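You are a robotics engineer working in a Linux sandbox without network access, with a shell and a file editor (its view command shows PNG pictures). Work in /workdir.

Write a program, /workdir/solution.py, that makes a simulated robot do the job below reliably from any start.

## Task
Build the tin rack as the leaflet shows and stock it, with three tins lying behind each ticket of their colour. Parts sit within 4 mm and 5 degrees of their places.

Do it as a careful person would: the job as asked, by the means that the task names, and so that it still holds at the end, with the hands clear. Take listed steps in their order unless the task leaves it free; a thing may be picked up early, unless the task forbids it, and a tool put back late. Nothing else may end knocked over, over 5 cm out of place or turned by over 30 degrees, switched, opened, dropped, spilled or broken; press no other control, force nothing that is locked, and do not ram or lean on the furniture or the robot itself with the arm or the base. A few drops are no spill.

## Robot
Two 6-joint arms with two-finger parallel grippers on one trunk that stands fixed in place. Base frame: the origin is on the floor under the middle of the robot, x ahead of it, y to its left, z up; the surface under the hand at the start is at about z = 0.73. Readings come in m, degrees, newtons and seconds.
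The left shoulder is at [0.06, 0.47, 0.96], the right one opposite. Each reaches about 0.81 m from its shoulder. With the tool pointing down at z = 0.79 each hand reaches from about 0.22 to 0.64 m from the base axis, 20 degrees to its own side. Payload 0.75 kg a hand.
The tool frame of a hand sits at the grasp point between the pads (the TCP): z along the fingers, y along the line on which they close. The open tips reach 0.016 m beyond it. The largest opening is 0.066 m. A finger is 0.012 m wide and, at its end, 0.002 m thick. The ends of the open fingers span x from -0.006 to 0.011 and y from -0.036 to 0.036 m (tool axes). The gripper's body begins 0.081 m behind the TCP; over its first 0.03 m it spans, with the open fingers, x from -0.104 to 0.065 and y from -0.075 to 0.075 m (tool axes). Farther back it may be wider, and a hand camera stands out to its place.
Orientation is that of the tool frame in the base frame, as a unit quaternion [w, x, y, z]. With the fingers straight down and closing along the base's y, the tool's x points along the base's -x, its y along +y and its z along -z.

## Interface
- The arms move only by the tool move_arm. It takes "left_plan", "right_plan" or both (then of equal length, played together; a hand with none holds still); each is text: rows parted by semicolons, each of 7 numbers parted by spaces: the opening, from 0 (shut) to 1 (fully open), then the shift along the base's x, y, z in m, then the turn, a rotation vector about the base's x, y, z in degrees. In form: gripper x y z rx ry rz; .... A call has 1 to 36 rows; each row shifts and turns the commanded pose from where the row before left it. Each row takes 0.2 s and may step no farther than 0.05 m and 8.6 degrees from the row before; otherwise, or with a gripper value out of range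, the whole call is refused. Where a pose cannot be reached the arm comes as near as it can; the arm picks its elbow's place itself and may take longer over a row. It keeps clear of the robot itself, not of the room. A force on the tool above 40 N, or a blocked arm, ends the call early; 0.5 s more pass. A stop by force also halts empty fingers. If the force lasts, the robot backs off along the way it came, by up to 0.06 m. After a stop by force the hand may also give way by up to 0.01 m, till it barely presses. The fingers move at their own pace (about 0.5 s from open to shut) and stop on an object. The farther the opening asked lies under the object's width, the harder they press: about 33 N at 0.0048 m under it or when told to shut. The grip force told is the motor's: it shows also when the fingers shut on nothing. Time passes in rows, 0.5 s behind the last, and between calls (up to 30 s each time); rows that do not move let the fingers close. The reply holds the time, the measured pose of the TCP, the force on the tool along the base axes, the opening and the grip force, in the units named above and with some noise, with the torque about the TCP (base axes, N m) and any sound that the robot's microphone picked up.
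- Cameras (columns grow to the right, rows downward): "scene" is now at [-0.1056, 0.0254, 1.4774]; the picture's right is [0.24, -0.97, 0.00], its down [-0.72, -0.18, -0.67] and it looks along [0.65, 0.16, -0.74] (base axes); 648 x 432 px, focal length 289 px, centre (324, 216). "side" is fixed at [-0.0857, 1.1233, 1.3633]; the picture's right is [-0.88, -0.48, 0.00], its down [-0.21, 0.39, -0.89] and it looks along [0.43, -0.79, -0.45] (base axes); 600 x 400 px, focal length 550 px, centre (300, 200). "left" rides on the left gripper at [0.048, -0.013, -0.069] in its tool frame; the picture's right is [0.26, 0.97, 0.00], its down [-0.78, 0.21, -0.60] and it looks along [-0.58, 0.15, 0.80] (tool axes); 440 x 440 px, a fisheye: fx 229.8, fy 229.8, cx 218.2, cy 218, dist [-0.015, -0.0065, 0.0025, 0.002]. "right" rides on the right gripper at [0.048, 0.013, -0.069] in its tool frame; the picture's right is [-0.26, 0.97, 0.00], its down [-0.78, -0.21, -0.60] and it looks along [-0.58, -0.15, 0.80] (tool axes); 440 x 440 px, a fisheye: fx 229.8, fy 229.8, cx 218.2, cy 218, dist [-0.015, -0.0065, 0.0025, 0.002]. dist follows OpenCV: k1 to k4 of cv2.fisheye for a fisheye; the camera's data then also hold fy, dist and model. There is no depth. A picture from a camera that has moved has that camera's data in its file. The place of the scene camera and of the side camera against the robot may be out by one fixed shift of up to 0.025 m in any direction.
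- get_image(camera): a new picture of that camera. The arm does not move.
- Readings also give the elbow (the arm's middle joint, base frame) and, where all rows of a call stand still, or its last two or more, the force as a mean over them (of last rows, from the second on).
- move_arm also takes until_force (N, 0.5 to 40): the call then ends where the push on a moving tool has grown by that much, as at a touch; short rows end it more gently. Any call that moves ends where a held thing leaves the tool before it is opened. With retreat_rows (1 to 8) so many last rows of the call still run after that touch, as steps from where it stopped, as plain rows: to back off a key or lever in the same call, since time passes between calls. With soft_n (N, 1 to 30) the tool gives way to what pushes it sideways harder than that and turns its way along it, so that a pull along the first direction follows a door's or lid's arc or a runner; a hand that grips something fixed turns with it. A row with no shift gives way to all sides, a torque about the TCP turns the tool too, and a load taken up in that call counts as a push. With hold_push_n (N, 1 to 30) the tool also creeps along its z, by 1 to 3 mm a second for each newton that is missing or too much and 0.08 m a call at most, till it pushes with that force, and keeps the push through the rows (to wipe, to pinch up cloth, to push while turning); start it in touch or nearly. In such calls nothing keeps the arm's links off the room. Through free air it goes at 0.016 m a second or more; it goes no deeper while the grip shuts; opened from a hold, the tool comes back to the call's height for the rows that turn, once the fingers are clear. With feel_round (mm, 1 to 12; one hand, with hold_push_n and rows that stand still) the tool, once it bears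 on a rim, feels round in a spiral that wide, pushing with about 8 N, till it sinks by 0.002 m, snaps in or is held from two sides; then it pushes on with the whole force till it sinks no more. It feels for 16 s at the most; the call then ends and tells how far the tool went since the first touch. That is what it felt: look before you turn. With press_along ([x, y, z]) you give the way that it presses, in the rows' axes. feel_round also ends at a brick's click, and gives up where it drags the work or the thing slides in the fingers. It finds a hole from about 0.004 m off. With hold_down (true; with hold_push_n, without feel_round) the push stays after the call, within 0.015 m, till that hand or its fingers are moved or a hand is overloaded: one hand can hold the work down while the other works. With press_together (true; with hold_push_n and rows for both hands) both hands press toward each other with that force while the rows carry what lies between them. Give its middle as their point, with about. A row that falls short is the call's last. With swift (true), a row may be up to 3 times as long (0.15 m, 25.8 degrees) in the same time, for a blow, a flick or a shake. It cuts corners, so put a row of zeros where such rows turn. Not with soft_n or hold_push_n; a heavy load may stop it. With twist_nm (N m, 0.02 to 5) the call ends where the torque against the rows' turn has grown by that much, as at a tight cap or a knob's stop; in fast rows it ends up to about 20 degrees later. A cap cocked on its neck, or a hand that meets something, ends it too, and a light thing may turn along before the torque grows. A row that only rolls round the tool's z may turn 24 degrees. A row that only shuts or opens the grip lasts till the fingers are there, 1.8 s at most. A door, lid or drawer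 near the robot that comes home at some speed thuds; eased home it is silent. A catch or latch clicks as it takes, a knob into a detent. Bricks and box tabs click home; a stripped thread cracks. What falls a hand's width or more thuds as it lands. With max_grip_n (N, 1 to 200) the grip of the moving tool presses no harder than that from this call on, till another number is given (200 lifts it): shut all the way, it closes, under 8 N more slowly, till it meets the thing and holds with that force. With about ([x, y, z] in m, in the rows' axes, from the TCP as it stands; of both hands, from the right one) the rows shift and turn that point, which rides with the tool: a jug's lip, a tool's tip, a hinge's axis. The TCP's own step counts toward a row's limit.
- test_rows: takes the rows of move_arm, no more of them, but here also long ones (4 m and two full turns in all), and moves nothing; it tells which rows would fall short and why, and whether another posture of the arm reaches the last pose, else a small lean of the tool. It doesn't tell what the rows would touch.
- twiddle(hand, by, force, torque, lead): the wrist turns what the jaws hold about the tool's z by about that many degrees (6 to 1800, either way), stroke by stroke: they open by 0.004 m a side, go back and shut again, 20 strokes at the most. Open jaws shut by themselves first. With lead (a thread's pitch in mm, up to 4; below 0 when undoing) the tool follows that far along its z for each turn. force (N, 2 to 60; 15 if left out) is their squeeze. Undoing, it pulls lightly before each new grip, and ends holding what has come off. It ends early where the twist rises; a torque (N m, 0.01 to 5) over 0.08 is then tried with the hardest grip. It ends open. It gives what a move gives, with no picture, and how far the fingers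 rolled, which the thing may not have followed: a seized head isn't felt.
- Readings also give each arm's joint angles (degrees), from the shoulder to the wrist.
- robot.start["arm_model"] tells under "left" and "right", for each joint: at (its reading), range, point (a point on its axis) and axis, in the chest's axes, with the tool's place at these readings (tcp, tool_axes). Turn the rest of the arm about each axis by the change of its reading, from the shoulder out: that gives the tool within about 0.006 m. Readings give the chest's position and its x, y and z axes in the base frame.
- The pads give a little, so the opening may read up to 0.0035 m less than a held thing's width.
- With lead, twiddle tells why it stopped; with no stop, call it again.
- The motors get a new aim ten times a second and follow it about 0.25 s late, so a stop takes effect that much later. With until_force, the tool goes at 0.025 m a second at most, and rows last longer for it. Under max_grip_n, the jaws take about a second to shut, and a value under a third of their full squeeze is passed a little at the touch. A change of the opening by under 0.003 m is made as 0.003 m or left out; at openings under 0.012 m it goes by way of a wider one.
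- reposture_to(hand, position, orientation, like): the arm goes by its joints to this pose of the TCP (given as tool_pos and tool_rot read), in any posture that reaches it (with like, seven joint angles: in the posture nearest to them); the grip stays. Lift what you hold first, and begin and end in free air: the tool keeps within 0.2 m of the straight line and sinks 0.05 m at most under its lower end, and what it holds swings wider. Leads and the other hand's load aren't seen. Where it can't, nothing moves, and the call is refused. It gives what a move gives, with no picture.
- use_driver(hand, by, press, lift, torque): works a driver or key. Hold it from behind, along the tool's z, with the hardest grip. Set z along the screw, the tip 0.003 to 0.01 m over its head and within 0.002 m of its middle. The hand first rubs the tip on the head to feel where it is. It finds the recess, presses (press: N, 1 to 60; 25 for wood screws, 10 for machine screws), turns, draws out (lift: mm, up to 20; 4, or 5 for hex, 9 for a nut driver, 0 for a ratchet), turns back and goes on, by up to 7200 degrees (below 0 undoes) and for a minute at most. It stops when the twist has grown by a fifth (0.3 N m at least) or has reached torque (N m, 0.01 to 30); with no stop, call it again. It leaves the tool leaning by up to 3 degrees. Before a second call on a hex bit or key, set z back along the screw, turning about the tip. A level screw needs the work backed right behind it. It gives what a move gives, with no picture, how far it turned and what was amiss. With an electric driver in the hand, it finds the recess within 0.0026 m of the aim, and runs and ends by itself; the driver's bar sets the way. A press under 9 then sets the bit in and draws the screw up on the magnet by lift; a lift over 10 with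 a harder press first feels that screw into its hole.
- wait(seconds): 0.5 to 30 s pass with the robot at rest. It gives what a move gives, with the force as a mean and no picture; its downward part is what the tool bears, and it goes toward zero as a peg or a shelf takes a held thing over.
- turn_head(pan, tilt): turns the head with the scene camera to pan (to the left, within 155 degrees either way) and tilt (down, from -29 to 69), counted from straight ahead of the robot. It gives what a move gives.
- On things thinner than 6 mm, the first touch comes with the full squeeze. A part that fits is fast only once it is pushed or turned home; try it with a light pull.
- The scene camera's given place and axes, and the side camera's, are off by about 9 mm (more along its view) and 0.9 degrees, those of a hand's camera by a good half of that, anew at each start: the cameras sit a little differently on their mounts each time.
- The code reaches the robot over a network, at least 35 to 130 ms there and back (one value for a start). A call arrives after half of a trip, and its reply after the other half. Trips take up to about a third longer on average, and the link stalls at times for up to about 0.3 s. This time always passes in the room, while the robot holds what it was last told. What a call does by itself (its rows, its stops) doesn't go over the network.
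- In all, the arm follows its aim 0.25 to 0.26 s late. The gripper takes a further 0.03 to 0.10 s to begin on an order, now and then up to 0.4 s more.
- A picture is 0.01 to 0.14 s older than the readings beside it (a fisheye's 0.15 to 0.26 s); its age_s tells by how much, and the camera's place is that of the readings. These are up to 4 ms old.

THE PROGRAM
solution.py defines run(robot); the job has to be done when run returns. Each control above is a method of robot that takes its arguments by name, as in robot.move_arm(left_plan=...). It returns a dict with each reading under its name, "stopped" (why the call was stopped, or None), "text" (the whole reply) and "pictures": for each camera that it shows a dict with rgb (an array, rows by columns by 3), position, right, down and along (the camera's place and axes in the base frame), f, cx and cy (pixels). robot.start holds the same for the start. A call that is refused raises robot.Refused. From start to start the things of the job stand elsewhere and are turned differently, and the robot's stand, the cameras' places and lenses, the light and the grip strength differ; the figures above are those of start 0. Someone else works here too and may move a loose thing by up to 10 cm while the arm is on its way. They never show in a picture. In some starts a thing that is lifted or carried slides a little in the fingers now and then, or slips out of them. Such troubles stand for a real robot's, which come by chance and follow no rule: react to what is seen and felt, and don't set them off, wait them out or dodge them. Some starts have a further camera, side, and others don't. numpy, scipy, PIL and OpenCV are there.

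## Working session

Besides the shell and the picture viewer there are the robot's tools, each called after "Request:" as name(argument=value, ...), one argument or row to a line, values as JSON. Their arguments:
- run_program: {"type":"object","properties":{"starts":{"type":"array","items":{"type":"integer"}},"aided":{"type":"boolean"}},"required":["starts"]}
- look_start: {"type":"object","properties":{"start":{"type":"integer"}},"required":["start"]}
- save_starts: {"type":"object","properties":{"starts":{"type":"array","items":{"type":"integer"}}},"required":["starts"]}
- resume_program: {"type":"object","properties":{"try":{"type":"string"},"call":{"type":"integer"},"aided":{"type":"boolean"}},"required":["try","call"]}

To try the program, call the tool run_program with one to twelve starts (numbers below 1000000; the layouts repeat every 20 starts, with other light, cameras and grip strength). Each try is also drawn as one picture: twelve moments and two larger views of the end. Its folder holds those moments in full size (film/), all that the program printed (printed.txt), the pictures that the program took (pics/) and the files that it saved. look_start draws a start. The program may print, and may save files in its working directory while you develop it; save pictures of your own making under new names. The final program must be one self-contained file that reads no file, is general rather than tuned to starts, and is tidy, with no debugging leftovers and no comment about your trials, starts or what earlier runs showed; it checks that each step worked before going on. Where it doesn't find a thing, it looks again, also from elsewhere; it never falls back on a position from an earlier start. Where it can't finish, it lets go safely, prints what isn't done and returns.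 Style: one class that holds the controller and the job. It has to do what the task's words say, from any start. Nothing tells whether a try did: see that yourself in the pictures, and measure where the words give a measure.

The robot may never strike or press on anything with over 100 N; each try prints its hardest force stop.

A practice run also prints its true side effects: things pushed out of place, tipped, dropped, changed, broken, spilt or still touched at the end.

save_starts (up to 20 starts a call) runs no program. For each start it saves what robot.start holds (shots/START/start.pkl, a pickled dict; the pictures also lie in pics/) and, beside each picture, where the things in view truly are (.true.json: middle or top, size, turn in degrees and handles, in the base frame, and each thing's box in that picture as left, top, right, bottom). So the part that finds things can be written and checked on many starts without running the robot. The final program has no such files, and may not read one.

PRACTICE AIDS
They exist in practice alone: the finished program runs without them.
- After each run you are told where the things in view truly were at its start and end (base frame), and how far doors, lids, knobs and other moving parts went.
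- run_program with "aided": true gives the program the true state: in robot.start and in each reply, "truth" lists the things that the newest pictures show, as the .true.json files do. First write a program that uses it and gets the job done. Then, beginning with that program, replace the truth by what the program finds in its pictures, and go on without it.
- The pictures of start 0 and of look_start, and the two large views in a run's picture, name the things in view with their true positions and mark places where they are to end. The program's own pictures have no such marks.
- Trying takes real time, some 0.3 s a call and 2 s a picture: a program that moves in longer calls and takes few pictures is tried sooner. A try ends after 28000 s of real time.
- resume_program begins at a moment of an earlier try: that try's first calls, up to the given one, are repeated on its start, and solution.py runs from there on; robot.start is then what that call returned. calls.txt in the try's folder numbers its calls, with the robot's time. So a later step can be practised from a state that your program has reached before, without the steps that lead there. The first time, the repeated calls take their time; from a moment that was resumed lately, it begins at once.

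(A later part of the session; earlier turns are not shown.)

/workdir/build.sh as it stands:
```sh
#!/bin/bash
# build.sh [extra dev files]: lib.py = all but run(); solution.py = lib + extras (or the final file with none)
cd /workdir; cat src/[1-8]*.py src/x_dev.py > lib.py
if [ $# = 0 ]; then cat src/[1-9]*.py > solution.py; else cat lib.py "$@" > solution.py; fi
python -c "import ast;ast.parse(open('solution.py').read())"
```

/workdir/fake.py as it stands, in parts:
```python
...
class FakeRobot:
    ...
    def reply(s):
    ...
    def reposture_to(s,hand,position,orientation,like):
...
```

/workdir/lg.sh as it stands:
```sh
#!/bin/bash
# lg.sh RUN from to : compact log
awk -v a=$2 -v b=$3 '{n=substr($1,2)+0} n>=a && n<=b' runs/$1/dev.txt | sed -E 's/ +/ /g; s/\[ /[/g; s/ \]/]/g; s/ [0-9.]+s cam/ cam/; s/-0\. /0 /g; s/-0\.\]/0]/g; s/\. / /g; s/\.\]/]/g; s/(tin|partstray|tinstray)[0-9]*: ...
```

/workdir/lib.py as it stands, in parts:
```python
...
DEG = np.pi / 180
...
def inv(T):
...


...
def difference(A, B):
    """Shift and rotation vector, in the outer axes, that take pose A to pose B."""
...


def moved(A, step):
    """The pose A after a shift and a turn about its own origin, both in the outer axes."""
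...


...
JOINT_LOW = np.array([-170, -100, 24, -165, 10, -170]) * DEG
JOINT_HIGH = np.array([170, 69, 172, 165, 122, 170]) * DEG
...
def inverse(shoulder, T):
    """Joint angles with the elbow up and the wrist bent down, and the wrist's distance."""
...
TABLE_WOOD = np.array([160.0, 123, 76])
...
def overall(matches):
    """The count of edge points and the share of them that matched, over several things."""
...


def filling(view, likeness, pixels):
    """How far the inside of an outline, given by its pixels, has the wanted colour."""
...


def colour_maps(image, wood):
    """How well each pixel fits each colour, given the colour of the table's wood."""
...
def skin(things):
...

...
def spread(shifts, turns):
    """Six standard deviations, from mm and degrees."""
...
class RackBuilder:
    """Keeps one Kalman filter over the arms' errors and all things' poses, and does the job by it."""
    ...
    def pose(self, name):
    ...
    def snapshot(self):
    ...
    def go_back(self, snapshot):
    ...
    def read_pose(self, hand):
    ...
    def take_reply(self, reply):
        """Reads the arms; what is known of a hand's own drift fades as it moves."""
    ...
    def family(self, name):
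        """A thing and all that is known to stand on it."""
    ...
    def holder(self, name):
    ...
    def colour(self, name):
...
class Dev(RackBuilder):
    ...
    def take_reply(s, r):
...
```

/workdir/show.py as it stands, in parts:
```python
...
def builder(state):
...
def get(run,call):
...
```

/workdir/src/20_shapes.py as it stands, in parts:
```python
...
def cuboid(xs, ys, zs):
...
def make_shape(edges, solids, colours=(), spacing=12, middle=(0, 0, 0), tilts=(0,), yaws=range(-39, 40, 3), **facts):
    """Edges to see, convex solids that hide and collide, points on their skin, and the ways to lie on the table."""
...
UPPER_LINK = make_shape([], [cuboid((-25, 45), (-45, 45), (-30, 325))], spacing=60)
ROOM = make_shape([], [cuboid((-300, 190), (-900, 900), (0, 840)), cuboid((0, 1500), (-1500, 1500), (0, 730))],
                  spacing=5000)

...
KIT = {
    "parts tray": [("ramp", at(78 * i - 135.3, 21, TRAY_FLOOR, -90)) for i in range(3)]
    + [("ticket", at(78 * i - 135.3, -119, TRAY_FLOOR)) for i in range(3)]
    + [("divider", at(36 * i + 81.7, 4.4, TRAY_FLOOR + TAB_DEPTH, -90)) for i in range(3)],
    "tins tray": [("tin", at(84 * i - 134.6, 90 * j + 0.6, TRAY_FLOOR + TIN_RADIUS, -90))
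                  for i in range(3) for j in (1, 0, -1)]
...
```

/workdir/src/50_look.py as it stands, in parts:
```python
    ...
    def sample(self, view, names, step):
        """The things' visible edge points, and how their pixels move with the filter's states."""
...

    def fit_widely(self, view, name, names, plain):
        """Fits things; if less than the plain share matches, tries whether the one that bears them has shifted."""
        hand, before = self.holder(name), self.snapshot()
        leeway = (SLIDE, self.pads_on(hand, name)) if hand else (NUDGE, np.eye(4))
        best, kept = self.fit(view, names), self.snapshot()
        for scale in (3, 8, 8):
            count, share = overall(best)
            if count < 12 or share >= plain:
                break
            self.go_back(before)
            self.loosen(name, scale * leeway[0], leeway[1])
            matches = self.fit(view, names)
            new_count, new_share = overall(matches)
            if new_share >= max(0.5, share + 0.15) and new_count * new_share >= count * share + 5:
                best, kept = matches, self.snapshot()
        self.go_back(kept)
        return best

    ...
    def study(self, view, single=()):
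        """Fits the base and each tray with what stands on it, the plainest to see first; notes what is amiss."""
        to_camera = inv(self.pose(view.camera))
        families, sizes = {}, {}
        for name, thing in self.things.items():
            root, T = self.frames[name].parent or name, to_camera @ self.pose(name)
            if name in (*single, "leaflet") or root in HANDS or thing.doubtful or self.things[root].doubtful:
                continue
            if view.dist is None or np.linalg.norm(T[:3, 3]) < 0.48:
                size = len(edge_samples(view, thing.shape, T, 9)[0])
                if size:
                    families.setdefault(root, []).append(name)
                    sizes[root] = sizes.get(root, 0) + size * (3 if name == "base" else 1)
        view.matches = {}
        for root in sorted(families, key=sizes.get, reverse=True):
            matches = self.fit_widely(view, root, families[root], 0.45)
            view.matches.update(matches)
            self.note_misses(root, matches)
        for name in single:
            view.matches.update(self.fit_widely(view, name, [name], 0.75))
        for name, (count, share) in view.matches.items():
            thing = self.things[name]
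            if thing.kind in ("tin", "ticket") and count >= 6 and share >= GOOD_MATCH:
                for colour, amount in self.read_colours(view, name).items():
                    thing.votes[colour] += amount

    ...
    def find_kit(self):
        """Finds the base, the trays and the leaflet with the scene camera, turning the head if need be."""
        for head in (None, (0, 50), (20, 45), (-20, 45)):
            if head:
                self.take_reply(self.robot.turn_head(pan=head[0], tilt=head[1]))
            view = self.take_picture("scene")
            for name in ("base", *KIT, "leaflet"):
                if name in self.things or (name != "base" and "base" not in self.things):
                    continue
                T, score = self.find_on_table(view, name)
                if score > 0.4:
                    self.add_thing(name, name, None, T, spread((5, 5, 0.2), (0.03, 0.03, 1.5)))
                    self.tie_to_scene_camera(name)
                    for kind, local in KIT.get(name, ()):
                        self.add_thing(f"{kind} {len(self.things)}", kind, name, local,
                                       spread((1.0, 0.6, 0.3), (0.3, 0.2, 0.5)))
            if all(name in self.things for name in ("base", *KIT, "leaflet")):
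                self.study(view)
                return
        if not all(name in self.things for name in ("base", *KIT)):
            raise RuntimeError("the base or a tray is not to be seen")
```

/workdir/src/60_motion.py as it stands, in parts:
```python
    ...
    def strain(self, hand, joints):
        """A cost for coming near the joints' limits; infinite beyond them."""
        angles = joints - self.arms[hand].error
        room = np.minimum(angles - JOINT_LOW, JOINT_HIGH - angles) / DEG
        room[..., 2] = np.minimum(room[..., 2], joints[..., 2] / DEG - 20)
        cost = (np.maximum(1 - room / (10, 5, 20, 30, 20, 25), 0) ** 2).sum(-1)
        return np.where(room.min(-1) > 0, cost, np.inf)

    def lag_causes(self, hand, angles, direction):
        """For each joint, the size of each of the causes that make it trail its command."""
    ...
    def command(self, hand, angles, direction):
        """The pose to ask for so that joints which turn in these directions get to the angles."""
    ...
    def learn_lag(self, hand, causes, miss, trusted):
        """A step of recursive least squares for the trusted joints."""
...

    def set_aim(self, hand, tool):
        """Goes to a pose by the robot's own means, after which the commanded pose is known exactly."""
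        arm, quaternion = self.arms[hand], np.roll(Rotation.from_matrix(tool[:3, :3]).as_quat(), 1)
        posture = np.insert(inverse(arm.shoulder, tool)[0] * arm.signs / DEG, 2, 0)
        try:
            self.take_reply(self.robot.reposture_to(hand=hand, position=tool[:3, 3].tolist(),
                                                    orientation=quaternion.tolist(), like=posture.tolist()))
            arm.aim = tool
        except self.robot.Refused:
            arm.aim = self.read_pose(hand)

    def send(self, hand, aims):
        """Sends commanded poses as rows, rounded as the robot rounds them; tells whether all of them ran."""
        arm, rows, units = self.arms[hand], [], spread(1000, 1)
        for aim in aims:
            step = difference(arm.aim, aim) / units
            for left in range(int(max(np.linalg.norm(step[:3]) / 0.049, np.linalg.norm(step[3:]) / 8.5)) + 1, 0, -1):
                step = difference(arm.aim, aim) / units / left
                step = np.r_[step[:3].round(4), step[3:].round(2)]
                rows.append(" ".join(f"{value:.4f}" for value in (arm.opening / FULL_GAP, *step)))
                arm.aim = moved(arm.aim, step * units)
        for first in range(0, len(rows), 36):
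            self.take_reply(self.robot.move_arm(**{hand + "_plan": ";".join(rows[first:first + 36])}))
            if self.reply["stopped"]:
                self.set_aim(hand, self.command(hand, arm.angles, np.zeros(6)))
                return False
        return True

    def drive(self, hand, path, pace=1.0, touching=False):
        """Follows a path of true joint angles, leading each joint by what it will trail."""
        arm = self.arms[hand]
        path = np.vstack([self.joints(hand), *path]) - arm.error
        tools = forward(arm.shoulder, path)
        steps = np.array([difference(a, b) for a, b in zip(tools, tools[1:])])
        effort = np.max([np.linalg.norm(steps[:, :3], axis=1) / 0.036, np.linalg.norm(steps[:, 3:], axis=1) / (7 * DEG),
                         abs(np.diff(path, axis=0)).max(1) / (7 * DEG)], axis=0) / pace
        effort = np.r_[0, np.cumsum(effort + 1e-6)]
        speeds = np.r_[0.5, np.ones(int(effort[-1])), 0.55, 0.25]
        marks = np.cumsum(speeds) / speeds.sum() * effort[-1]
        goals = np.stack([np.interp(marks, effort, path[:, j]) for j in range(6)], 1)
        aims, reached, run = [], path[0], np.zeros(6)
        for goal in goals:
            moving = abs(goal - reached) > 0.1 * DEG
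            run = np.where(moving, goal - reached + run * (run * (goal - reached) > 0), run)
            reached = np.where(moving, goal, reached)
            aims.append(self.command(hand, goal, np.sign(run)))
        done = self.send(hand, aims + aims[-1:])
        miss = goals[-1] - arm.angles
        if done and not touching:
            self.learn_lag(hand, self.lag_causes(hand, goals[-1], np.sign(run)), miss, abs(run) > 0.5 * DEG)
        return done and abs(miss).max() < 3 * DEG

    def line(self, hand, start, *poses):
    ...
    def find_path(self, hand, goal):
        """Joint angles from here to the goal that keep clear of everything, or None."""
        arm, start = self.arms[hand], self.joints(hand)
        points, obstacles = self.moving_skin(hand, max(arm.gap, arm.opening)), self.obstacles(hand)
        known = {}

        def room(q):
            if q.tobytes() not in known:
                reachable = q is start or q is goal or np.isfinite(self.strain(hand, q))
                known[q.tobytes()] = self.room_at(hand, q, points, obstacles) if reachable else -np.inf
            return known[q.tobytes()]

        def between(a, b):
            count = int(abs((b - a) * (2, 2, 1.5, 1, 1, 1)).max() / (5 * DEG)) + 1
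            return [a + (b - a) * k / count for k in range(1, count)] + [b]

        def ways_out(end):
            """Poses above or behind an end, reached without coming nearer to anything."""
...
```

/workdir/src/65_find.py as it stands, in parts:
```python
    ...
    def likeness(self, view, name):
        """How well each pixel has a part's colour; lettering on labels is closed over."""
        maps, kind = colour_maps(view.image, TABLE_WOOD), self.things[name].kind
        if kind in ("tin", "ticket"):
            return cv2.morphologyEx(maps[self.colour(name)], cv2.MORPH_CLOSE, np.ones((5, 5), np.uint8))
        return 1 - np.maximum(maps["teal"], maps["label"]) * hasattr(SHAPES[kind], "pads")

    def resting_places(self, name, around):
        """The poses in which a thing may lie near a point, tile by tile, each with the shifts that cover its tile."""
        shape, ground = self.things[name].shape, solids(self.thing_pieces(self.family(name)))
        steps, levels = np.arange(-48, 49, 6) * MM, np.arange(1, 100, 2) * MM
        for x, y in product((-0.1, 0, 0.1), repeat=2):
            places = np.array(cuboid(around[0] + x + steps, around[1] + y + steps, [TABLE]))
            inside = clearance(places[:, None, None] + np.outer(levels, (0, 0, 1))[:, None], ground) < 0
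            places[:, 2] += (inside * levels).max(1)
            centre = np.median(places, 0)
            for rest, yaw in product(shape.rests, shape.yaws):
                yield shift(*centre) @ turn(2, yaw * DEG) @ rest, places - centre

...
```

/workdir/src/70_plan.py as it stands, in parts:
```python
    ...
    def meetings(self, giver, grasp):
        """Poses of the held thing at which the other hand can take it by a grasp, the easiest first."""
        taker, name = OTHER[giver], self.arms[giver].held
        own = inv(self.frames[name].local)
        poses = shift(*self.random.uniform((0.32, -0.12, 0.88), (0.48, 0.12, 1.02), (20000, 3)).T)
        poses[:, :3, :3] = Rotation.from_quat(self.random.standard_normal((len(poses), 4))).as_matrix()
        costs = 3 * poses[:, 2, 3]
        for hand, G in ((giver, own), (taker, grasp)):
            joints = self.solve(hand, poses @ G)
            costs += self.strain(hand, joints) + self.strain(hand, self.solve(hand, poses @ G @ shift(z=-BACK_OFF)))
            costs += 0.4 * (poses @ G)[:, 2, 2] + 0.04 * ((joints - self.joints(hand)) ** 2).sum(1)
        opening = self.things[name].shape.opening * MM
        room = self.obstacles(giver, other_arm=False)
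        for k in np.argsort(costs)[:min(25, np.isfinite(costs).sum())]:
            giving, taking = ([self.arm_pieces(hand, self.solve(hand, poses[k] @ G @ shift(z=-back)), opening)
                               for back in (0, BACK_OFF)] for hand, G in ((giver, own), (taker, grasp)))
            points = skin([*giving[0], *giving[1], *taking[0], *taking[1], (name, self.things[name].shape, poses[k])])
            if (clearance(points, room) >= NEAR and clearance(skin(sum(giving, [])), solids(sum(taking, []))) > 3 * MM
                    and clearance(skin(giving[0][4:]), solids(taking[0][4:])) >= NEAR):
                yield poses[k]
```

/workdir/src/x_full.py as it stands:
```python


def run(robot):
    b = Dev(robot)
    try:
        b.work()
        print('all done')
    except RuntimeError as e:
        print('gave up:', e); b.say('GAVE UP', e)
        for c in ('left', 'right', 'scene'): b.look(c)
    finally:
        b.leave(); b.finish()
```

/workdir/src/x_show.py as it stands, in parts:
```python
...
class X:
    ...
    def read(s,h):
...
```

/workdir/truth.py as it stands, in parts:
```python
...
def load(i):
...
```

View /workdir/v/s.png

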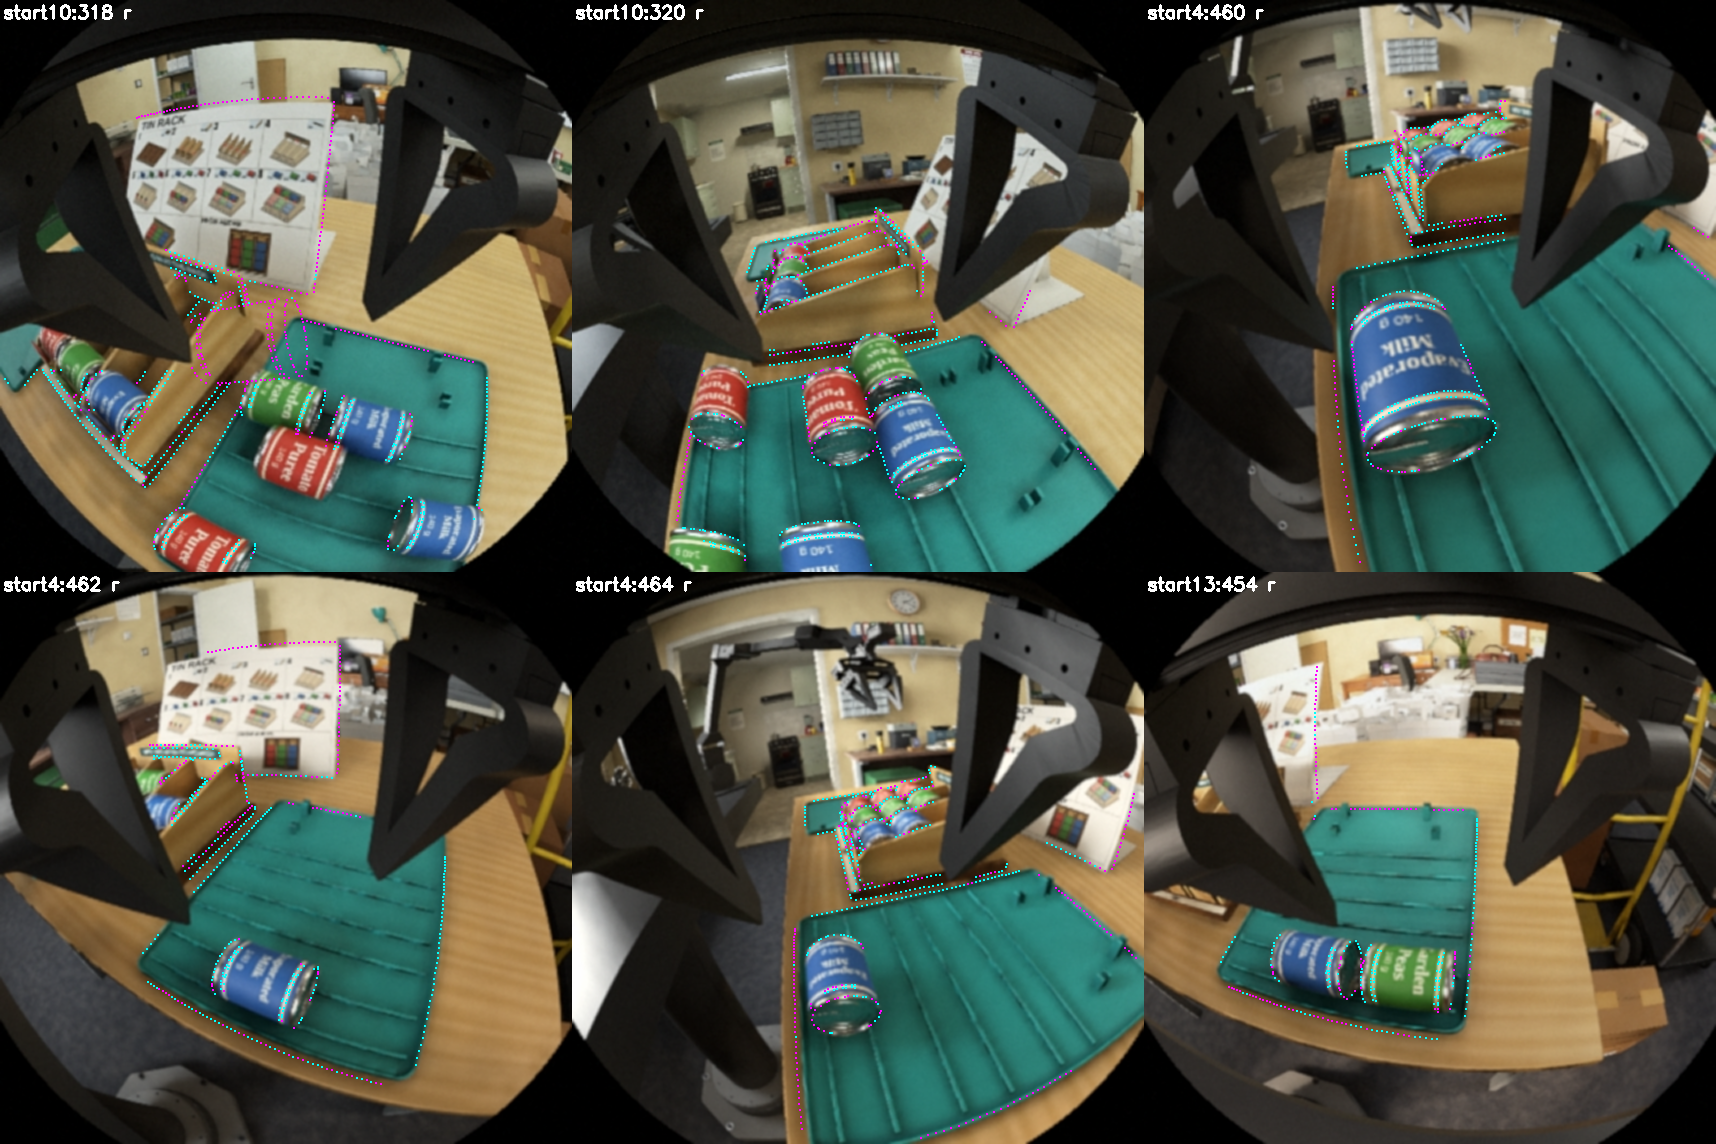

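```bash
cd /workdir && ls -ld --time-style=full-iso runs/01[01]_start0 runs/011_start13 runs/011_start27 runs/010_start1 && ls -l --time-style=full-iso runs/011_start13 | sort -k7 | sed -n '2,3p;$p'; python - <<'E'
import re
def sub(f,a,b):
    s=open(f).read();assert s.count(a)==1,(f,a,s.count(a));open(f,'w').write(s.replace(a,b))
sub('src/20_shapes.py','''ROOM = make_shape([], [cuboid((-300, 190), (-900, 900), (0, 840)), cuboid((0, 1500), (-1500, 1500), (0, 730))],
                  spacing=5000)''','''MOUNTS = [[(60 + 115 * np.cos(angle), y + 115 * np.sin(angle), z) for angle in np.arange(8) * 45 * DEG for z in (0, 1020)]
          for y in (-470, 470)]
ROOM = make_shape([], [cuboid((-300, 190), (-900, 900), (0, 840)), cuboid((0, 1500), (-1500, 1500), (0, 730)), *MOUNTS],
                  spacing=5000)''')
sub('src/70_plan.py','''            points = skin([*giving[0], *giving[1], *taking[0], *taking[1], (name, self.things[name].shape, poses[k])])
''','''            points = skin([piece for pieces in giving + taking for piece in pieces[:5]]
                          + [(name, self.things[name].shape, poses[k])])
''')
sub('src/60_motion.py','''        cost = (np.maximum(1 - room / (10, 5, 20, 30, 20, 25), 0) ** 2).sum(-1)
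        return''','''        cost = (np.maximum(1 - room / (10, 5, 20, 30, 20, 25), 0) ** 2).sum(-1)
        cost += 2 * np.maximum(1 - room[..., 2] / 8, 0) ** 2
        return''')
sub('src/60_motion.py','''    def set_aim(self, hand, tool):
        """Goes to a pose by the robot's own means, after which the commanded pose is known exactly."""
        arm, quaternion = self.arms[hand], np.roll(Rotation.from_matrix(tool[:3, :3]).as_quat(), 1)
        posture = np.insert(inverse(arm.shoulder, tool)[0] * arm.signs / DEG, 2, 0)
        try:
            self.take_reply(self.robot.reposture_to(hand=hand, position=tool[:3, 3].tolist(),
                                                    orientation=quaternion.tolist(), like=posture.tolist()))
            arm.aim = tool
        except self.robot.Refused:
            arm.aim = self.read_pose(hand)
''','''    def set_aim(self, hand, *tools):
        """Goes by the robot's own means to the first pose that it accepts, so that the commanded pose is known."""
        arm = self.arms[hand]
        for tool in tools:
            quaternion = np.roll(Rotation.from_matrix(tool[:3, :3]).as_quat(), 1)
            posture = np.insert(inverse(arm.shoulder, tool)[0] * arm.signs / DEG, 2, 0)
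            try:
                self.take_reply(self.robot.reposture_to(hand=hand, position=tool[:3, 3].tolist(),
                                                        orientation=quaternion.tolist(), like=posture.tolist()))
            except self.robot.Refused:
                continue
            arm.aim = tool
            return
        arm.aim = self.read_pose(hand)

    def regain_aim(self, hand):
        """After a move that ended early, commands the arm to where it is, or else a little higher."""
        arm = self.arms[hand]
        self.set_aim(hand, *(self.command(hand, arm.angles - (0, up * DEG, 0, 0, 0, 0), np.zeros(6)) for up in (0, 3, 10)))
''')
sub('src/60_motion.py','''            if self.reply["stopped"]:
                self.set_aim(hand, self.command(hand, arm.angles, np.zeros(6)))
                return False
        return True
''','''            astray = np.linalg.norm(difference(ends[first:first + 36][-1], self.read_pose(hand)) / spread(45, 9)) > 1
            if self.reply["stopped"] or astray:
                self.regain_aim(hand)
                return False
        return True
''')
sub('src/60_motion.py','''        arm, rows, units = self.arms[hand], [], spread(1000, 1)''','''        arm, rows, ends, units = self.arms[hand], [], [], spread(1000, 1)''')
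sub('src/60_motion.py','''                arm.aim = moved(arm.aim, step * units)
''','''                arm.aim = moved(arm.aim, step * units)
                ends.append(arm.aim)
''')
sub('src/60_motion.py','''        done = self.send(hand, aims + aims[-1:])
        miss = goals[-1] - arm.angles
        if done and not touching:
            self.learn_lag(hand, self.lag_causes(hand, goals[-1], np.sign(run)), miss, abs(run) > 0.5 * DEG)
        return done and abs(miss).max() < 3 * DEG
''','''        if not self.send(hand, aims + aims[-1:]):
            return False
        miss = goals[-1] - arm.angles
        if abs(miss).max() > 3 * DEG:
            self.regain_aim(hand)
            return False
        if not touching:
            self.learn_lag(hand, self.lag_causes(hand, goals[-1], np.sign(run)), miss, abs(run) > 0.5 * DEG)
        return True
''')
sub('src/60_motion.py','''        known = {}

        def room(q):
            if q.tobytes() not in known:
                reachable = q is start or q is goal or np.isfinite(self.strain(hand, q))
''','''        low, high = (f([start, goal, limit + arm.error], 0) for f, limit in ((np.min, JOINT_LOW), (np.max, JOINT_HIGH)))
        known = {}

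        def room(q):
            if q.tobytes() not in known:
                reachable = np.allclose(q, np.clip(q, low, high), atol=0.1 * DEG)
''')
E
grep -n "FAILED" runs/01[01]_start*/dev.txt | grep -v start13 | cut -c1-220
```

```text
drwxr-xr-x 4 agent agent  4096 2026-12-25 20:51:01.301011343 +0000 runs/010_start0
drwxr-xr-x 4 agent agent  4096 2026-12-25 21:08:51.764963270 +0000 runs/010_start1
drwxr-xr-x 4 agent agent 12288 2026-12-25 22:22:58.268763582 +0000 runs/011_start0
drwxr-xr-x 4 agent agent 12288 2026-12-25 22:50:16.264690022 +0000 runs/011_start13
drwxr-xr-x 4 agent agent  4096 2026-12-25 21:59:25.464827030 +0000 runs/011_start27
-rw-r--r-- 1 agent agent   14271 1970-01-01 00:00:00.000000000 +0000 calls.txt
-rw-r--r-- 1 agent agent 1534910 1970-01-01 00:00:00.000000000 +0000 film.png
drwxr-xr-x 2 agent agent    4096 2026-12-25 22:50:16.172690026 +0000 film
runs/010_start3/dev.txt:392:[348 649] r touch [ 478 -262  805] err [2.  0.5 6.7] [ 0.1 -0.8  0.1] F [-0.1  0.1 -2.3] gap 0.0 FAILED 
runs/010_start4/dev.txt:73:[70 154] l touch [511 356 805] err [1.6 0.9 1.8] [ 0.3 -0.4 -0.1] F [ 1.6 -0.2 -1.6] gap 0.0 FAILED 
runs/011_start10/dev.txt:355:[315 623] r move [ 447 -184  880] err [ -11.9 -286.4    1.4] [-14.9   3.1  23.4] F [ 1.   0.8 -0.8] gap 0.0 FAILED off [  12.7 -287.    62.5][-15.1   2.7  24.1]
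runs/011_start27/dev.txt:149:[145 319] l touch [672 298 838] err [  0.7  -0.7 -11.1] [ 0.2  0.5 -0. ] F [ 5.9  0.1 -4.4] gap 5.1 FAILED 
runs/011_start3/dev.txt:30:[29 69] l touch [392 342 799] err [ 2.3 -0.   1.7] [ 0.1 -0.4  0.1] F [ 3.3 -1.1 -1.2] gap 0.0 FAILED 
runs/011_start4/dev.txt:432:[384 820] r move [ 514 -188  869] err [  14.6 -148.8  -11.4] [-0.9  6.4  1.6] F [-2.2 -1.1 -3.5] gap 0.0 FAILED off [  17.7 -147.8   64.5][-1.   7.1  1.9]
```

```bash
cd /workdir && export OMP_NUM_THREADS=1 OPENBLAS_NUM_THREADS=1 && python - <<'E'
def sub(f,a,b):
    s=open(f).read();assert s.count(a)==1,(f,a,s.count(a));open(f,'w').write(s.replace(a,b))
sub('src/65_find.py','''        """How well each pixel has a part's colour; lettering on labels is closed over."""
        maps, kind = colour_maps(view.image, TABLE_WOOD), self.things[name].kind
        if kind in ("tin", "ticket"):
            return cv2.morphologyEx(''','''        """How well each pixel has a part's colour; labels count double, to make up for lids and lettering."""
        maps, kind = colour_maps(view.image, TABLE_WOOD), self.things[name].kind
        if kind in ("tin", "ticket"):
            return 2 * cv2.morphologyEx(''')
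sub('src/50_look.py','if score > 0.4:','if score > 0.35:')
E
./build.sh src/x_full.py; cat dev.py | head -30
cat > a_pre.py <<'E'
"""a_pre.py RUN...: pre-grasp looks: true match vs matches after the thing is believed elsewhere"""
from show import *
rng=np.random.default_rng(0);out=[]
for run in sys.argv[2:]:
  L=open('runs/%s/dev.txt'%run).read().split('\n')
  for i,l in enumerate(L):
    if ' TAKE ' not in l: continue
    n=next((m for m in L[i+1:i+5] if ' look ' in m),None)
    if not n: continue
    c=int(n[1:].split()[0]);d,v=get(run,c)
    if not d['single']: continue
    name=d['single'][0];b=builder(d['after'])
    if b.holder(name): continue
    for t in b.things.values(): t.misses=t.searches=0
    def score(b):
        m=b.fit_widely(v,name,[name],0.75)[name];px=b.sample(v,[name],5).pixels
        return m[0],m[1],float(filling(v,b.likeness(v,name),px)) if len(px) else 0
    true=b.pose(name);b=builder(d['before']);RackBuilder.study(b,v,());snap=b.snapshot();r=score(b)
    out.append((run,c,name,0,*r,np.linalg.norm((b.pose(name)-true)[:3,3])*1e3))
    for k in range(2):
        b.go_back(snap);a=rng.uniform(0,6.3);dist=rng.uniform(.008,.06)
        b.frames[name].local=inv(b.pose(b.frames[name].parent))@moved(b.pose(name),np.r_[dist*np.cos(a),dist*np.sin(a),0,0,0,rng.normal()*5*DEG]);old=b.pose(name)
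        r=score(b);out.append((run,c,name,dist*1e3,*r,np.linalg.norm((b.pose(name)-true)[:3,3])*1e3,np.linalg.norm((b.pose(name)-old)[:3,3])*1e3))
pickle.dump(out,open(sys.argv[1],'wb'))
E
(python a_pre.py v/pre1.pkl 011_start0 011_start3 011_start4 011_start6 011_start10 011_start11 &  python a_pre.py v/pre2.pkl 011_start12 011_start13 011_start22 011_start36 011_start27; wait); python - <<'E'
import pickle,numpy as np
np.set_printoptions(precision=2,suppress=True,linewidth=200)
R=pickle.load(open('v/pre1.pkl','rb'))+pickle.load(open('v/pre2.pkl','rb'))
for k in ('ramp','divider','header','ticket','tin'):
    T=[r for r in R if r[2].startswith(k) and r[3]==0]
    print(k,len(T),'count',np.percentile([r[4] for r in T],[0,10,50]),'share',np.sort([r[5] for r in T])[:8],'fill',np.sort([r[6] for r in T])[:5])
    F=[r for r in R if r[2].startswith(k) and r[3]>0 and r[7]>4]
    print('   false',len(F),'of',2*len(T),[('%.0f'%r[3],r[4],'%.2f %.2f off %.0f mv %.0f'%r[5:9]) for r in sorted(F,key=lambda r:-r[5]*r[6])[:7]])
E
```

```text
import cv2,numpy as np,pickle
from lib import *
import lib
np.set_printoptions(linewidth=200,suppress=True,precision=2)
def overlay(b,view,scale=2,names=None,robot=False):
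    im=cv2.resize(cv2.cvtColor(np.clip(view.image,0,255).astype(np.uint8),cv2.COLOR_RGB2BGR),None,fx=scale,fy=scale,interpolation=cv2.INTER_CUBIC)
    S=b.sample(view,names or list(b.things),3.5 if view.dist is not None else 2)
    if len(S.pixels):
      off,cl=find_edges(view,S.pixels,S.normals,S.polarity,2,0.8)
      for u,o,c in zip((S.pixels+0.5)*scale-0.5,off,cl):
        x,y=np.round(u).astype(int);im[y:y+1+(scale>1.2),x:x+1+(scale>1.2)]=(255,255,0) if c>0 and abs(o)<0.9 else (255,0,255)
    if robot:
        C=inv(b.pose(view.camera))
        for h in HANDS:
            P=apply(C,skin(b.arm_pieces(h)));P=P[P[:,2]>0.005]
            for u in (project(view,P)+0.5)*scale-0.5:
                if abs(u).max()<3000: cv2.circle(im,tuple(np.round(u).astype(int).tolist()),1,(0,255,0),-1)
    return cv2.rotate(im,cv2.ROTATE_180) if view.dist is not None else im
ramp 34 count [ 79.   81.  112.5] share [0.75 0.79 0.8  0.82 0.83 0.83 0.84 0.85] fill [1. 1. 1. 1. 1.]
   false 28 of 68 [('46', 89, '0.93 1.00 off 9 mv 41'), ('50', 88, '0.90 1.00 off 4 mv 49'), ('26', 87, '0.90 1.00 off 7 mv 20'), ('46', 87, '0.89 1.00 off 8 mv 40'), ('58', 55, '0.75 0.97 off 70 mv 14'), ('39', 49, '0.71 0.91 off 56 mv 18'), ('28', 89, '0.62 1.00 off 8 mv 23')]
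divider 42 count [53. 59. 88.] share [0.83 0.83 0.85 0.87 0.88 0.88 0.88 0.89] fill [1. 1. 1. 1. 1.]
   false 70 of 84 [('22', 59, '1.00 1.00 off 15 mv 13'), ('11', 69, '0.97 1.00 off 7 mv 7'), ('28', 73, '0.96 1.00 off 4 mv 26'), ('14', 70, '0.94 1.00 off 5 mv 13'), ('54', 53, '0.92 1.00 off 8 mv 54'), ('17', 76, '0.92 1.00 off 12 mv 6'), ('29', 98, '0.92 1.00 off 13 mv 26')]
header 11 count [26. 34. 55.] share [0.62 0.75 0.82 0.86 0.88 0.92 0.95 0.96] fill [1. 1. 1. 1. 1.]
   false 18 of 22 [('43', 36, '0.97 1.00 off 35 mv 27'), ('29', 30, '0.97 1.00 off 25 mv 14'), ('33', 47, '0.94 1.00 off 6 mv 33'), ('14', 46, '0.93 1.00 off 15 mv 9'), ('36', 41, '0.88 1.00 off 32 mv 15'), ('20', 66, '0.86 1.00 off 7 mv 17'), ('23', 61, '0.85 1.00 off 21 mv 3')]
ticket 35 count [14. 19. 23.] share [0.64 0.66 0.67 0.67 0.67 0.75 0.77 0.78] fill [0.15 0.15 0.15 1.   1.  ]
   false 45 of 70 [('54', 15, '0.67 1.00 off 7 mv 54'), ('57', 1, '1.00 0.54 off 58 mv 0'), ('20', 14, '0.86 0.48 off 20 mv 3'), ('27', 13, '0.69 0.59 off 27 mv 9'), ('43', 20, '0.65 0.40 off 46 mv 8'), ('51', 28, '0.43 0.46 off 51 mv 0'), ('45', 29, '0.69 0.20 off 28 mv 40')]
tin 89 count [115.  126.8 149. ] share [0.73 0.75 0.75 0.78 0.79 0.79 0.82 0.82] fill [0.91 0.94 1.   1.   1.  ]
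   false 32 of 178 [('53', 35, '0.97 1.00 off 84 mv 42'), ('57', 73, '0.95 1.00 off 83 mv 26'), ('56', 38, '0.89 1.00 off 84 mv 28'), ('37', 107, '0.53 1.00 off 50 mv 34'), ('50', 98, '0.52 0.55 off 59 mv 10'), ('45', 87, '0.51 0.51 off 59 mv 26'), ('57', 17, '0.94 0.15 off 84 mv 39')]
```

```bash
cd /workdir && export OMP_NUM_THREADS=1 OPENBLAS_NUM_THREADS=1 && python - <<'E'
import pickle,numpy as np
R=pickle.load(open('v/pre1.pkl','rb'))+pickle.load(open('v/pre2.pkl','rb'))
for r in R:
    if r[3]==0 and (r[5]<0.7 or r[6]<0.95): print(r)
E
./lg.sh 011_start0 228 246 250; python showm.py 1.9 011_start0:239 011_start0:240 011_start3:262 011_start3:263 
```

```text
('011_start0', 242, 'ticket 7', 0, 27, np.float64(0.9629629629629629), 0.15087394416332245, np.float64(0.2952800715026003))
('011_start3', 265, 'ticket 6', 0, 36, np.float64(0.8888888888888888), 0.1500006914138794, np.float64(0.11556137732926669))
('011_start3', 285, 'tin 12', 0, 196, np.float64(0.8826530612244898), 0.938915491104126, np.float64(0.03141380306620577))
('011_start4', 171, 'header 21', 0, 34, np.float64(0.6176470588235294), 1.0, np.float64(0.006007995731400096))
('011_start10', 212, 'ticket 7', 0, 21, np.float64(0.6666666666666666), 1.0, np.float64(0.32592579449082665))
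('011_start11', 202, 'ticket 5', 0, 21, np.float64(0.6666666666666666), 1.0, np.float64(0.5381268729722349))
('011_start11', 208, 'ticket 5', 0, 14, np.float64(0.6428571428571429), 1.0, np.float64(1.4996451436708875))
('011_start11', 247, 'ticket 7', 0, 29, np.float64(0.8275862068965517), 0.15094655752182007, np.float64(0.7425773359456953))
('011_start13', 222, 'ticket 5', 0, 32, np.float64(0.65625), 1.0, np.float64(0.23854747731009365))
('011_start13', 238, 'ticket 5', 0, 27, np.float64(0.6666666666666666), 1.0, np.float64(1.6118376724573564))
('011_start22', 323, 'tin 13', 0, 188, np.float64(0.75), 0.9128859043121338, np.float64(0.022000141598337453))
[228 451] l move [410 99 861] err [-0.3 0.4 -1.1] [0.1 0.2 0.3] F [-6.2 6 0.3] gap 0.8 off [-0.2 0.1 43][0.1 0.2 0.2]
[229 451] look left cam [-0.1 0 -0.2][0.1 -0.1 -0.1] base:81/0.86 ticket7:24/0.92 ticket 7[-0.2 0 0.2][0 0 0] off [-0.3 0.5 42.9][0.2 0.2 0.1]
[230 454] r move [273 35 916] err [0.9 -2.1 -0.1] [-0.3 0.2 -0.3] F [-1.8 -8.2 0.8] gap 65.9 
[231 455] l move [410 98 843] err [0.4 -0.5 0.7] [0 -0.1 -0.1] F [0.5 -0.9 3.2] gap 0.8 off [0.5 -0.4 24.7][0 -0.1 -0.1]
[232 455] look right cam [0.2 0.3 0.1][0 0 0] base:150/0.88 ticket7:21/0.90 ticket 7[0.4 0 -0.7][0 0.2 -0.1] off [0.6 -0.8 24.1][0.2 -0.1 -0.1]
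[233 455] look left cam [0 -0.2 0][0 0 0.1] base:82/0.79 ticket7:24/0.92 ticket 7[-0.2 0.1 0][0 0 -0.1] off [0.6 -0.8 24.1][0.2 -0.1 -0.1]
[234 458] l touch [409 100 827] err [1.6 -1.3 1.5] [-0.5 -0.4 0.1] F [0.7 -2.2 2.9] gap 0.8 off [-0.6 0.9 8.5][0.2 0.2 0.1]
[235 460] l touch [410 100 818] err [1.9 -1.3 6.6] [-0.7 -0.6 0.1] F [-3.7 4.7 8.2] gap 0.8 off [-0.3 1 -0.4][0 0 0.1]
[236 461] l touch [410 100 818] err [0.2 0 0.2] [0 -0.1 0] F [2.8 -4.2 0.4] gap 0.8 
[238 464] l move [409 101 872] err [-1 0.6 -1.3] [0.1 0.2 0] F [0.1 -0.1 -3.3] gap 10.9 
[239 464] look right cam [0 0 -0.1][0 0 0] base:149/0.90 ticket7:14/0.93 ticket 7[-0.1 0.2 0.5][-0.1 0.4 -0.2] base[0.1 0.2 0][0 0 0] off [-0.2 1 0.1][0.3 0.1 -0.1]
[240 464] look left cam [0.2 0.1 0][0 0 -0.1] base:91/0.78 ticket7:29/0.93 ticket 7[-6.1 -7.6 0][-0.5 0.1 -0.2] off [-7.7 7.1 0.2][0.4 0.6 -0.2]
[240 464] TAKE left ticket 7 u0.0 y0.0 z30.0 p0.0 roll 0
[241 467] l move [404 106 874] err [0.7 0.5 0.6] [0 -0.2 0] F [6.7 -6.3 -2] gap 17.9 
[242 467] look left cam [0 0 0.2][0 0.1 0] base:81/0.96 ticket7:27/0.93 ticket 7[-0.4 -0.3 -0.1][-0.1 -0.1 0] 
[243 469] l move [402 106 818] err [-0.6 0.1 0] [0.1 0 0.1] F [0.7 -0.8 2.4] gap 17.9 
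[244 470] took gap 0.8 force 33 u-0.9 y0.0 z27.4 p-0.0
[245 472] l touch [401 108 848] err [-0.8 0.8 -2.6] [0.1 0.1 0] F [-0.6 -0.4 -2.9] gap 0.8 
[246 472] look left cam [0.1 0.3 0.1][0 0.1 0] base:60/0.98 ticket7:18/0.89 ticket 7[4.3 -0.1 0.3][0 0 0.2] 
[246 472] PLACE left ticket 7 u-5.2 y0.2 z27.1 p0.0
```

View /workdir/v/s.png

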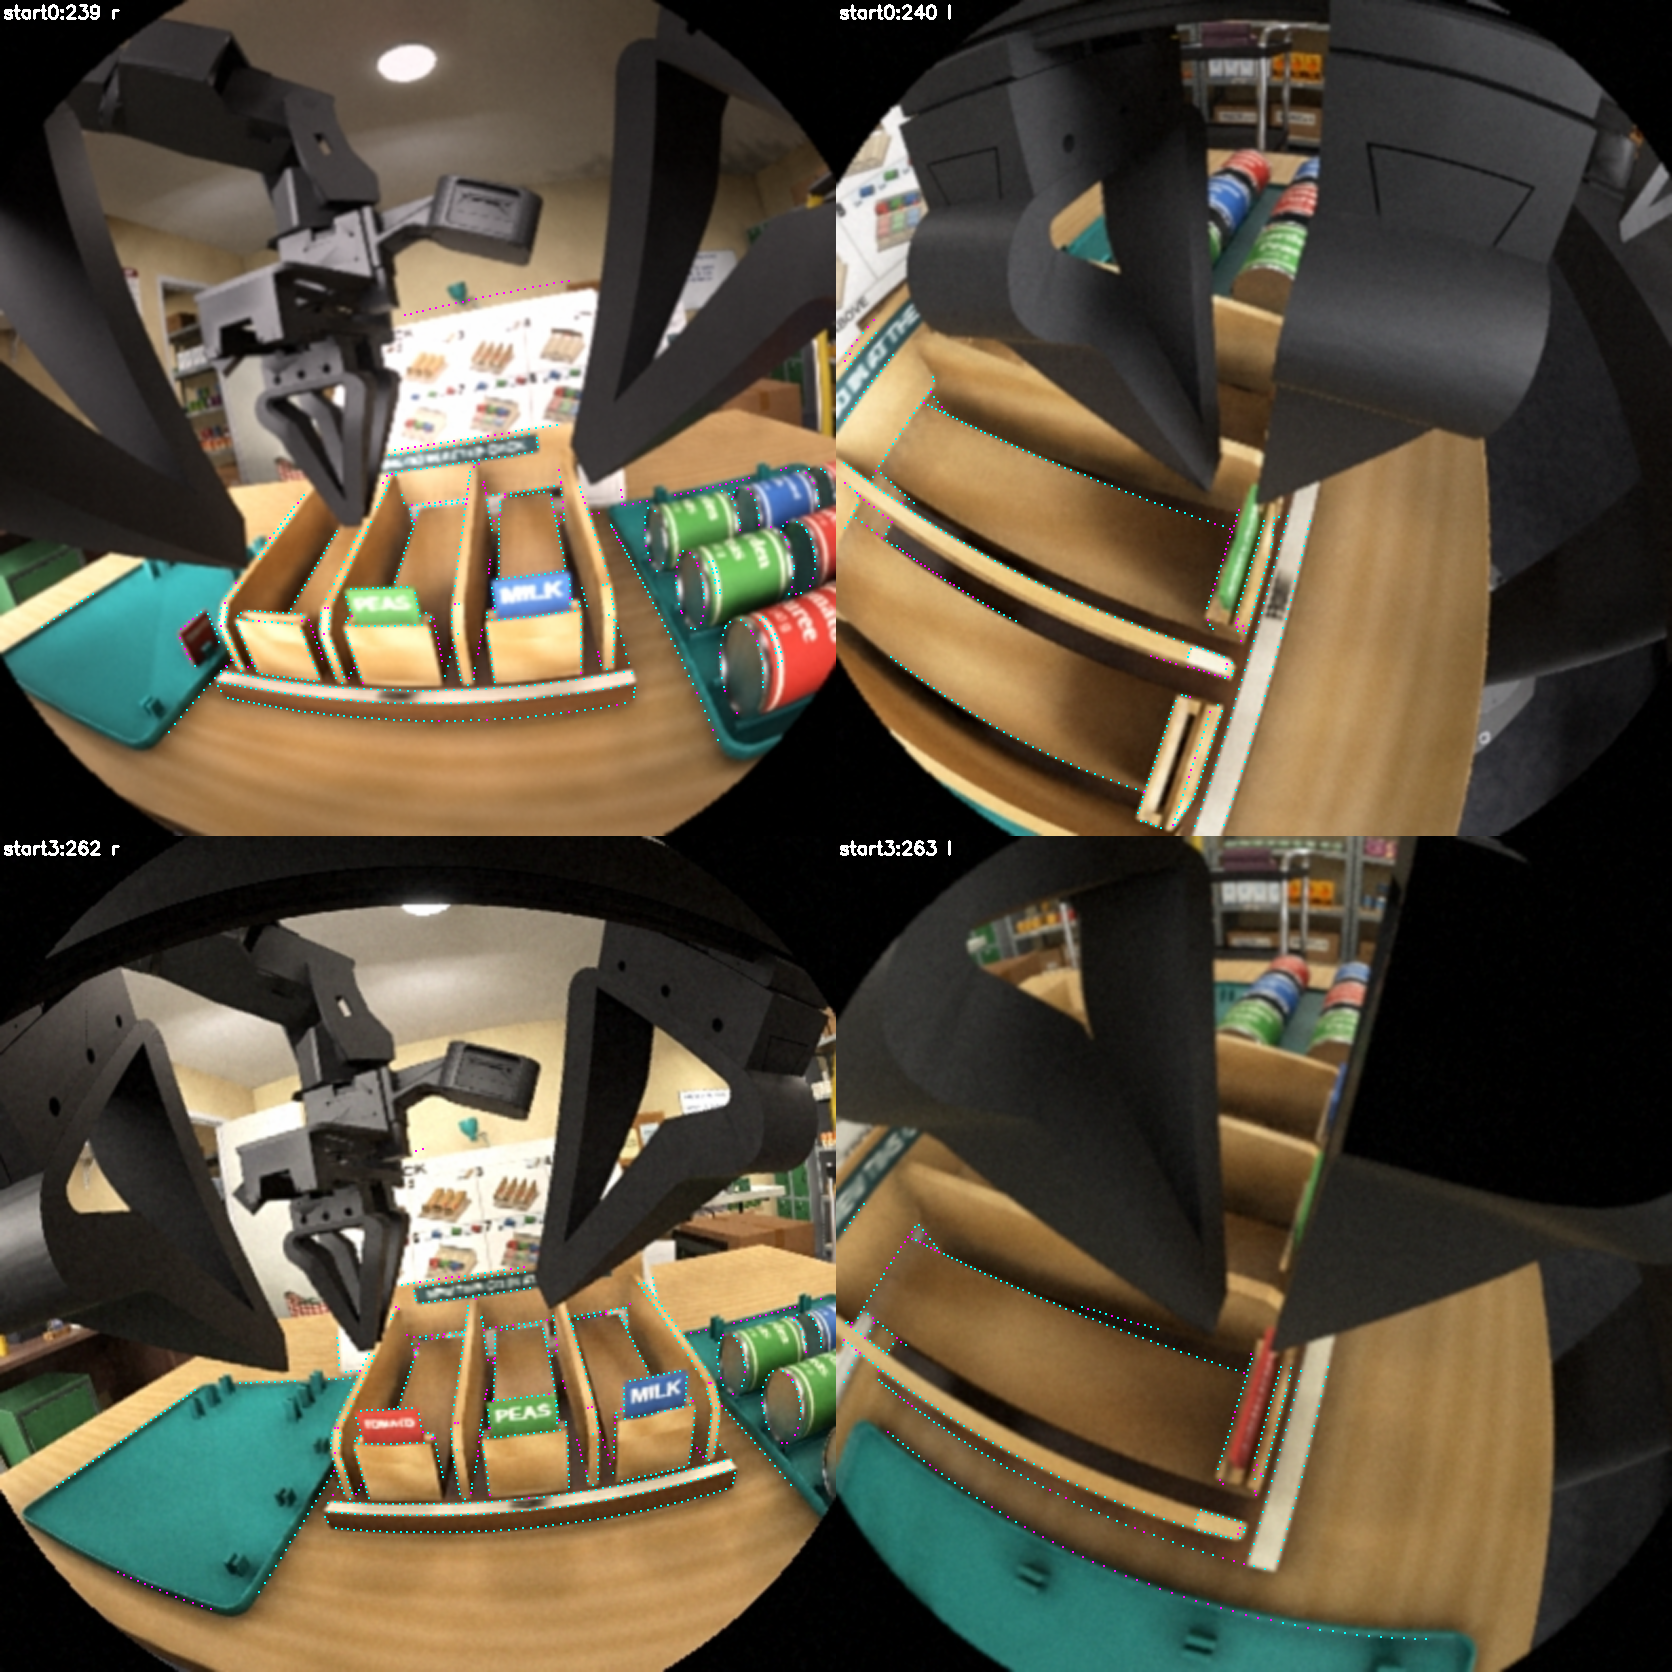

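```bash
cd /workdir && export OMP_NUM_THREADS=1 OPENBLAS_NUM_THREADS=1 && python - <<'E'
def sub(f,a,b):
    s=open(f).read();assert s.count(a)==1,(f,a,s.count(a));open(f,'w').write(s.replace(a,b))
sub('src/50_look.py','''    def fit_widely(self, view, name, names, plain):
        """Fits things; if less than the plain share matches, tries whether the one that bears them has shifted."""''','''    def fit_widely(self, view, name, names, plain, gain):
        """Fits things; if less than the plain share matches, tries whether a shift of their bearer gains points."""''')
sub('src/50_look.py','''            if new_share >= max(0.5, share + 0.15) and new_count * new_share >= count * share + 5:
''','''            if (new_share >= max(0.5, share + 0.15) and new_count * new_share >= count * share + gain
                    and self.coloured(view, name) > 0.7):
''')
sub('src/50_look.py','families[root], 0.45)','families[root], 0.45, 20)')
sub('src/50_look.py','[name], 0.75))','[name], 0.75, 5))')
sub('src/65_find.py','''    def resting_places(''','''    def coloured(self, view, name):
        """How far a thing's outline in the picture is filled with its colour."""
        pixels = self.sample(view, [name], 5).pixels
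        return filling(view, self.likeness(view, name), pixels) if len(pixels) else 0.0

    def resting_places(''')
E
./build.sh src/x_full.py
cat > a_fam.py <<'E'
"""a_fam.py out RUN...: family matches, true and displaced"""
from show import *
rng=np.random.default_rng(0);out=[]
for run in sys.argv[2:]:
  calls=sorted(int(f.split('_')[-1][:-4]) for f in glob.glob('runs/%s/look_*.pkl'%run))
  for c in calls[2::4]:
    d,v=get(run,c);b=builder(d['after'])
    for t in b.things.values(): t.misses=t.searches=0
    snap=b.snapshot()
    for root in ('base',*KIT):
        b.go_back(snap)
        names=[n for n in b.family(root) if n in d['matches']]
        if not names: continue
        cnt,sh=overall({n:d['matches'][n] for n in names})
        if cnt<40: continue
        true=b.pose(root);a=rng.uniform(0,6.3);dist=rng.uniform(.01,.1)
        b.frames[root].local=moved(true,np.r_[dist*np.cos(a),dist*np.sin(a),0,0,0,rng.normal()*4*DEG])
        m=b.fit_widely(v,root,names,0.45,20)
        out.append((run,c,root,len(names),cnt,sh,dist*1e3,*overall(m),np.linalg.norm((b.pose(root)-true)[:3,3])*1e3))
pickle.dump(out,open(sys.argv[1],'wb'))
E
(python a_fam.py v/pre1.pkl 011_start0 011_start3 011_start4  &  python a_fam.py v/pre2.pkl 011_start12 011_start22 011_start36; wait); python - <<'E'
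import pickle,numpy as np
np.set_printoptions(precision=2,suppress=True,linewidth=200)
R=pickle.load(open('v/pre1.pkl','rb'))+pickle.load(open('v/pre2.pkl','rb'))
for k in ('base','parts','tins'):
  for lo,hi in ((40,75),(75,150),(150,9999)):
    T=[r[5] for r in R if r[2].startswith(k) and lo<=r[4]<hi];F=[r[8] for r in R if r[2].startswith(k) and lo<=r[7]<hi and r[9]>6]
    G=[r for r in R if r[2].startswith(k) and lo<=r[7]<hi and r[9]<=6]
    if T and F: print(k,lo,len(T),'true',np.percentile(T,[0,2,10,50]),'false',len(F),np.percentile(F,[10,50,75,90,100]),'recovered',len(G))
E
```

```text
base 40 17 true [0.6  0.6  0.64 0.87] false 9 [0.05 0.32 0.44 0.69 0.74] recovered 3
base 75 30 true [0.64 0.67 0.75 0.89] false 23 [0.05 0.25 0.42 0.55 0.79] recovered 8
base 150 185 true [0.68 0.72 0.79 0.87] false 97 [0.11 0.26 0.59 0.68 0.8 ] recovered 86
parts 40 31 true [0.17 0.29 0.45 0.82] false 15 [0.02 0.52 0.59 0.64 0.92] recovered 5
parts 75 20 true [0.52 0.54 0.58 0.89] false 11 [0.13 0.23 0.69 0.77 0.8 ] recovered 5
parts 150 7 true [0.72 0.73 0.78 0.87] false 6 [0.08 0.12 0.15 0.16 0.18] recovered 4
tins 40 32 true [0.47 0.48 0.53 0.69] false 15 [0.07 0.15 0.3  0.8  0.91] recovered 12
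tins 75 24 true [0.48 0.52 0.58 0.75] false 20 [0.04 0.1  0.16 0.24 0.54] recovered 9
tins 150 76 true [0.45 0.57 0.7  0.84] false 39 [0.05 0.13 0.23 0.64 0.7 ] recovered 29
```

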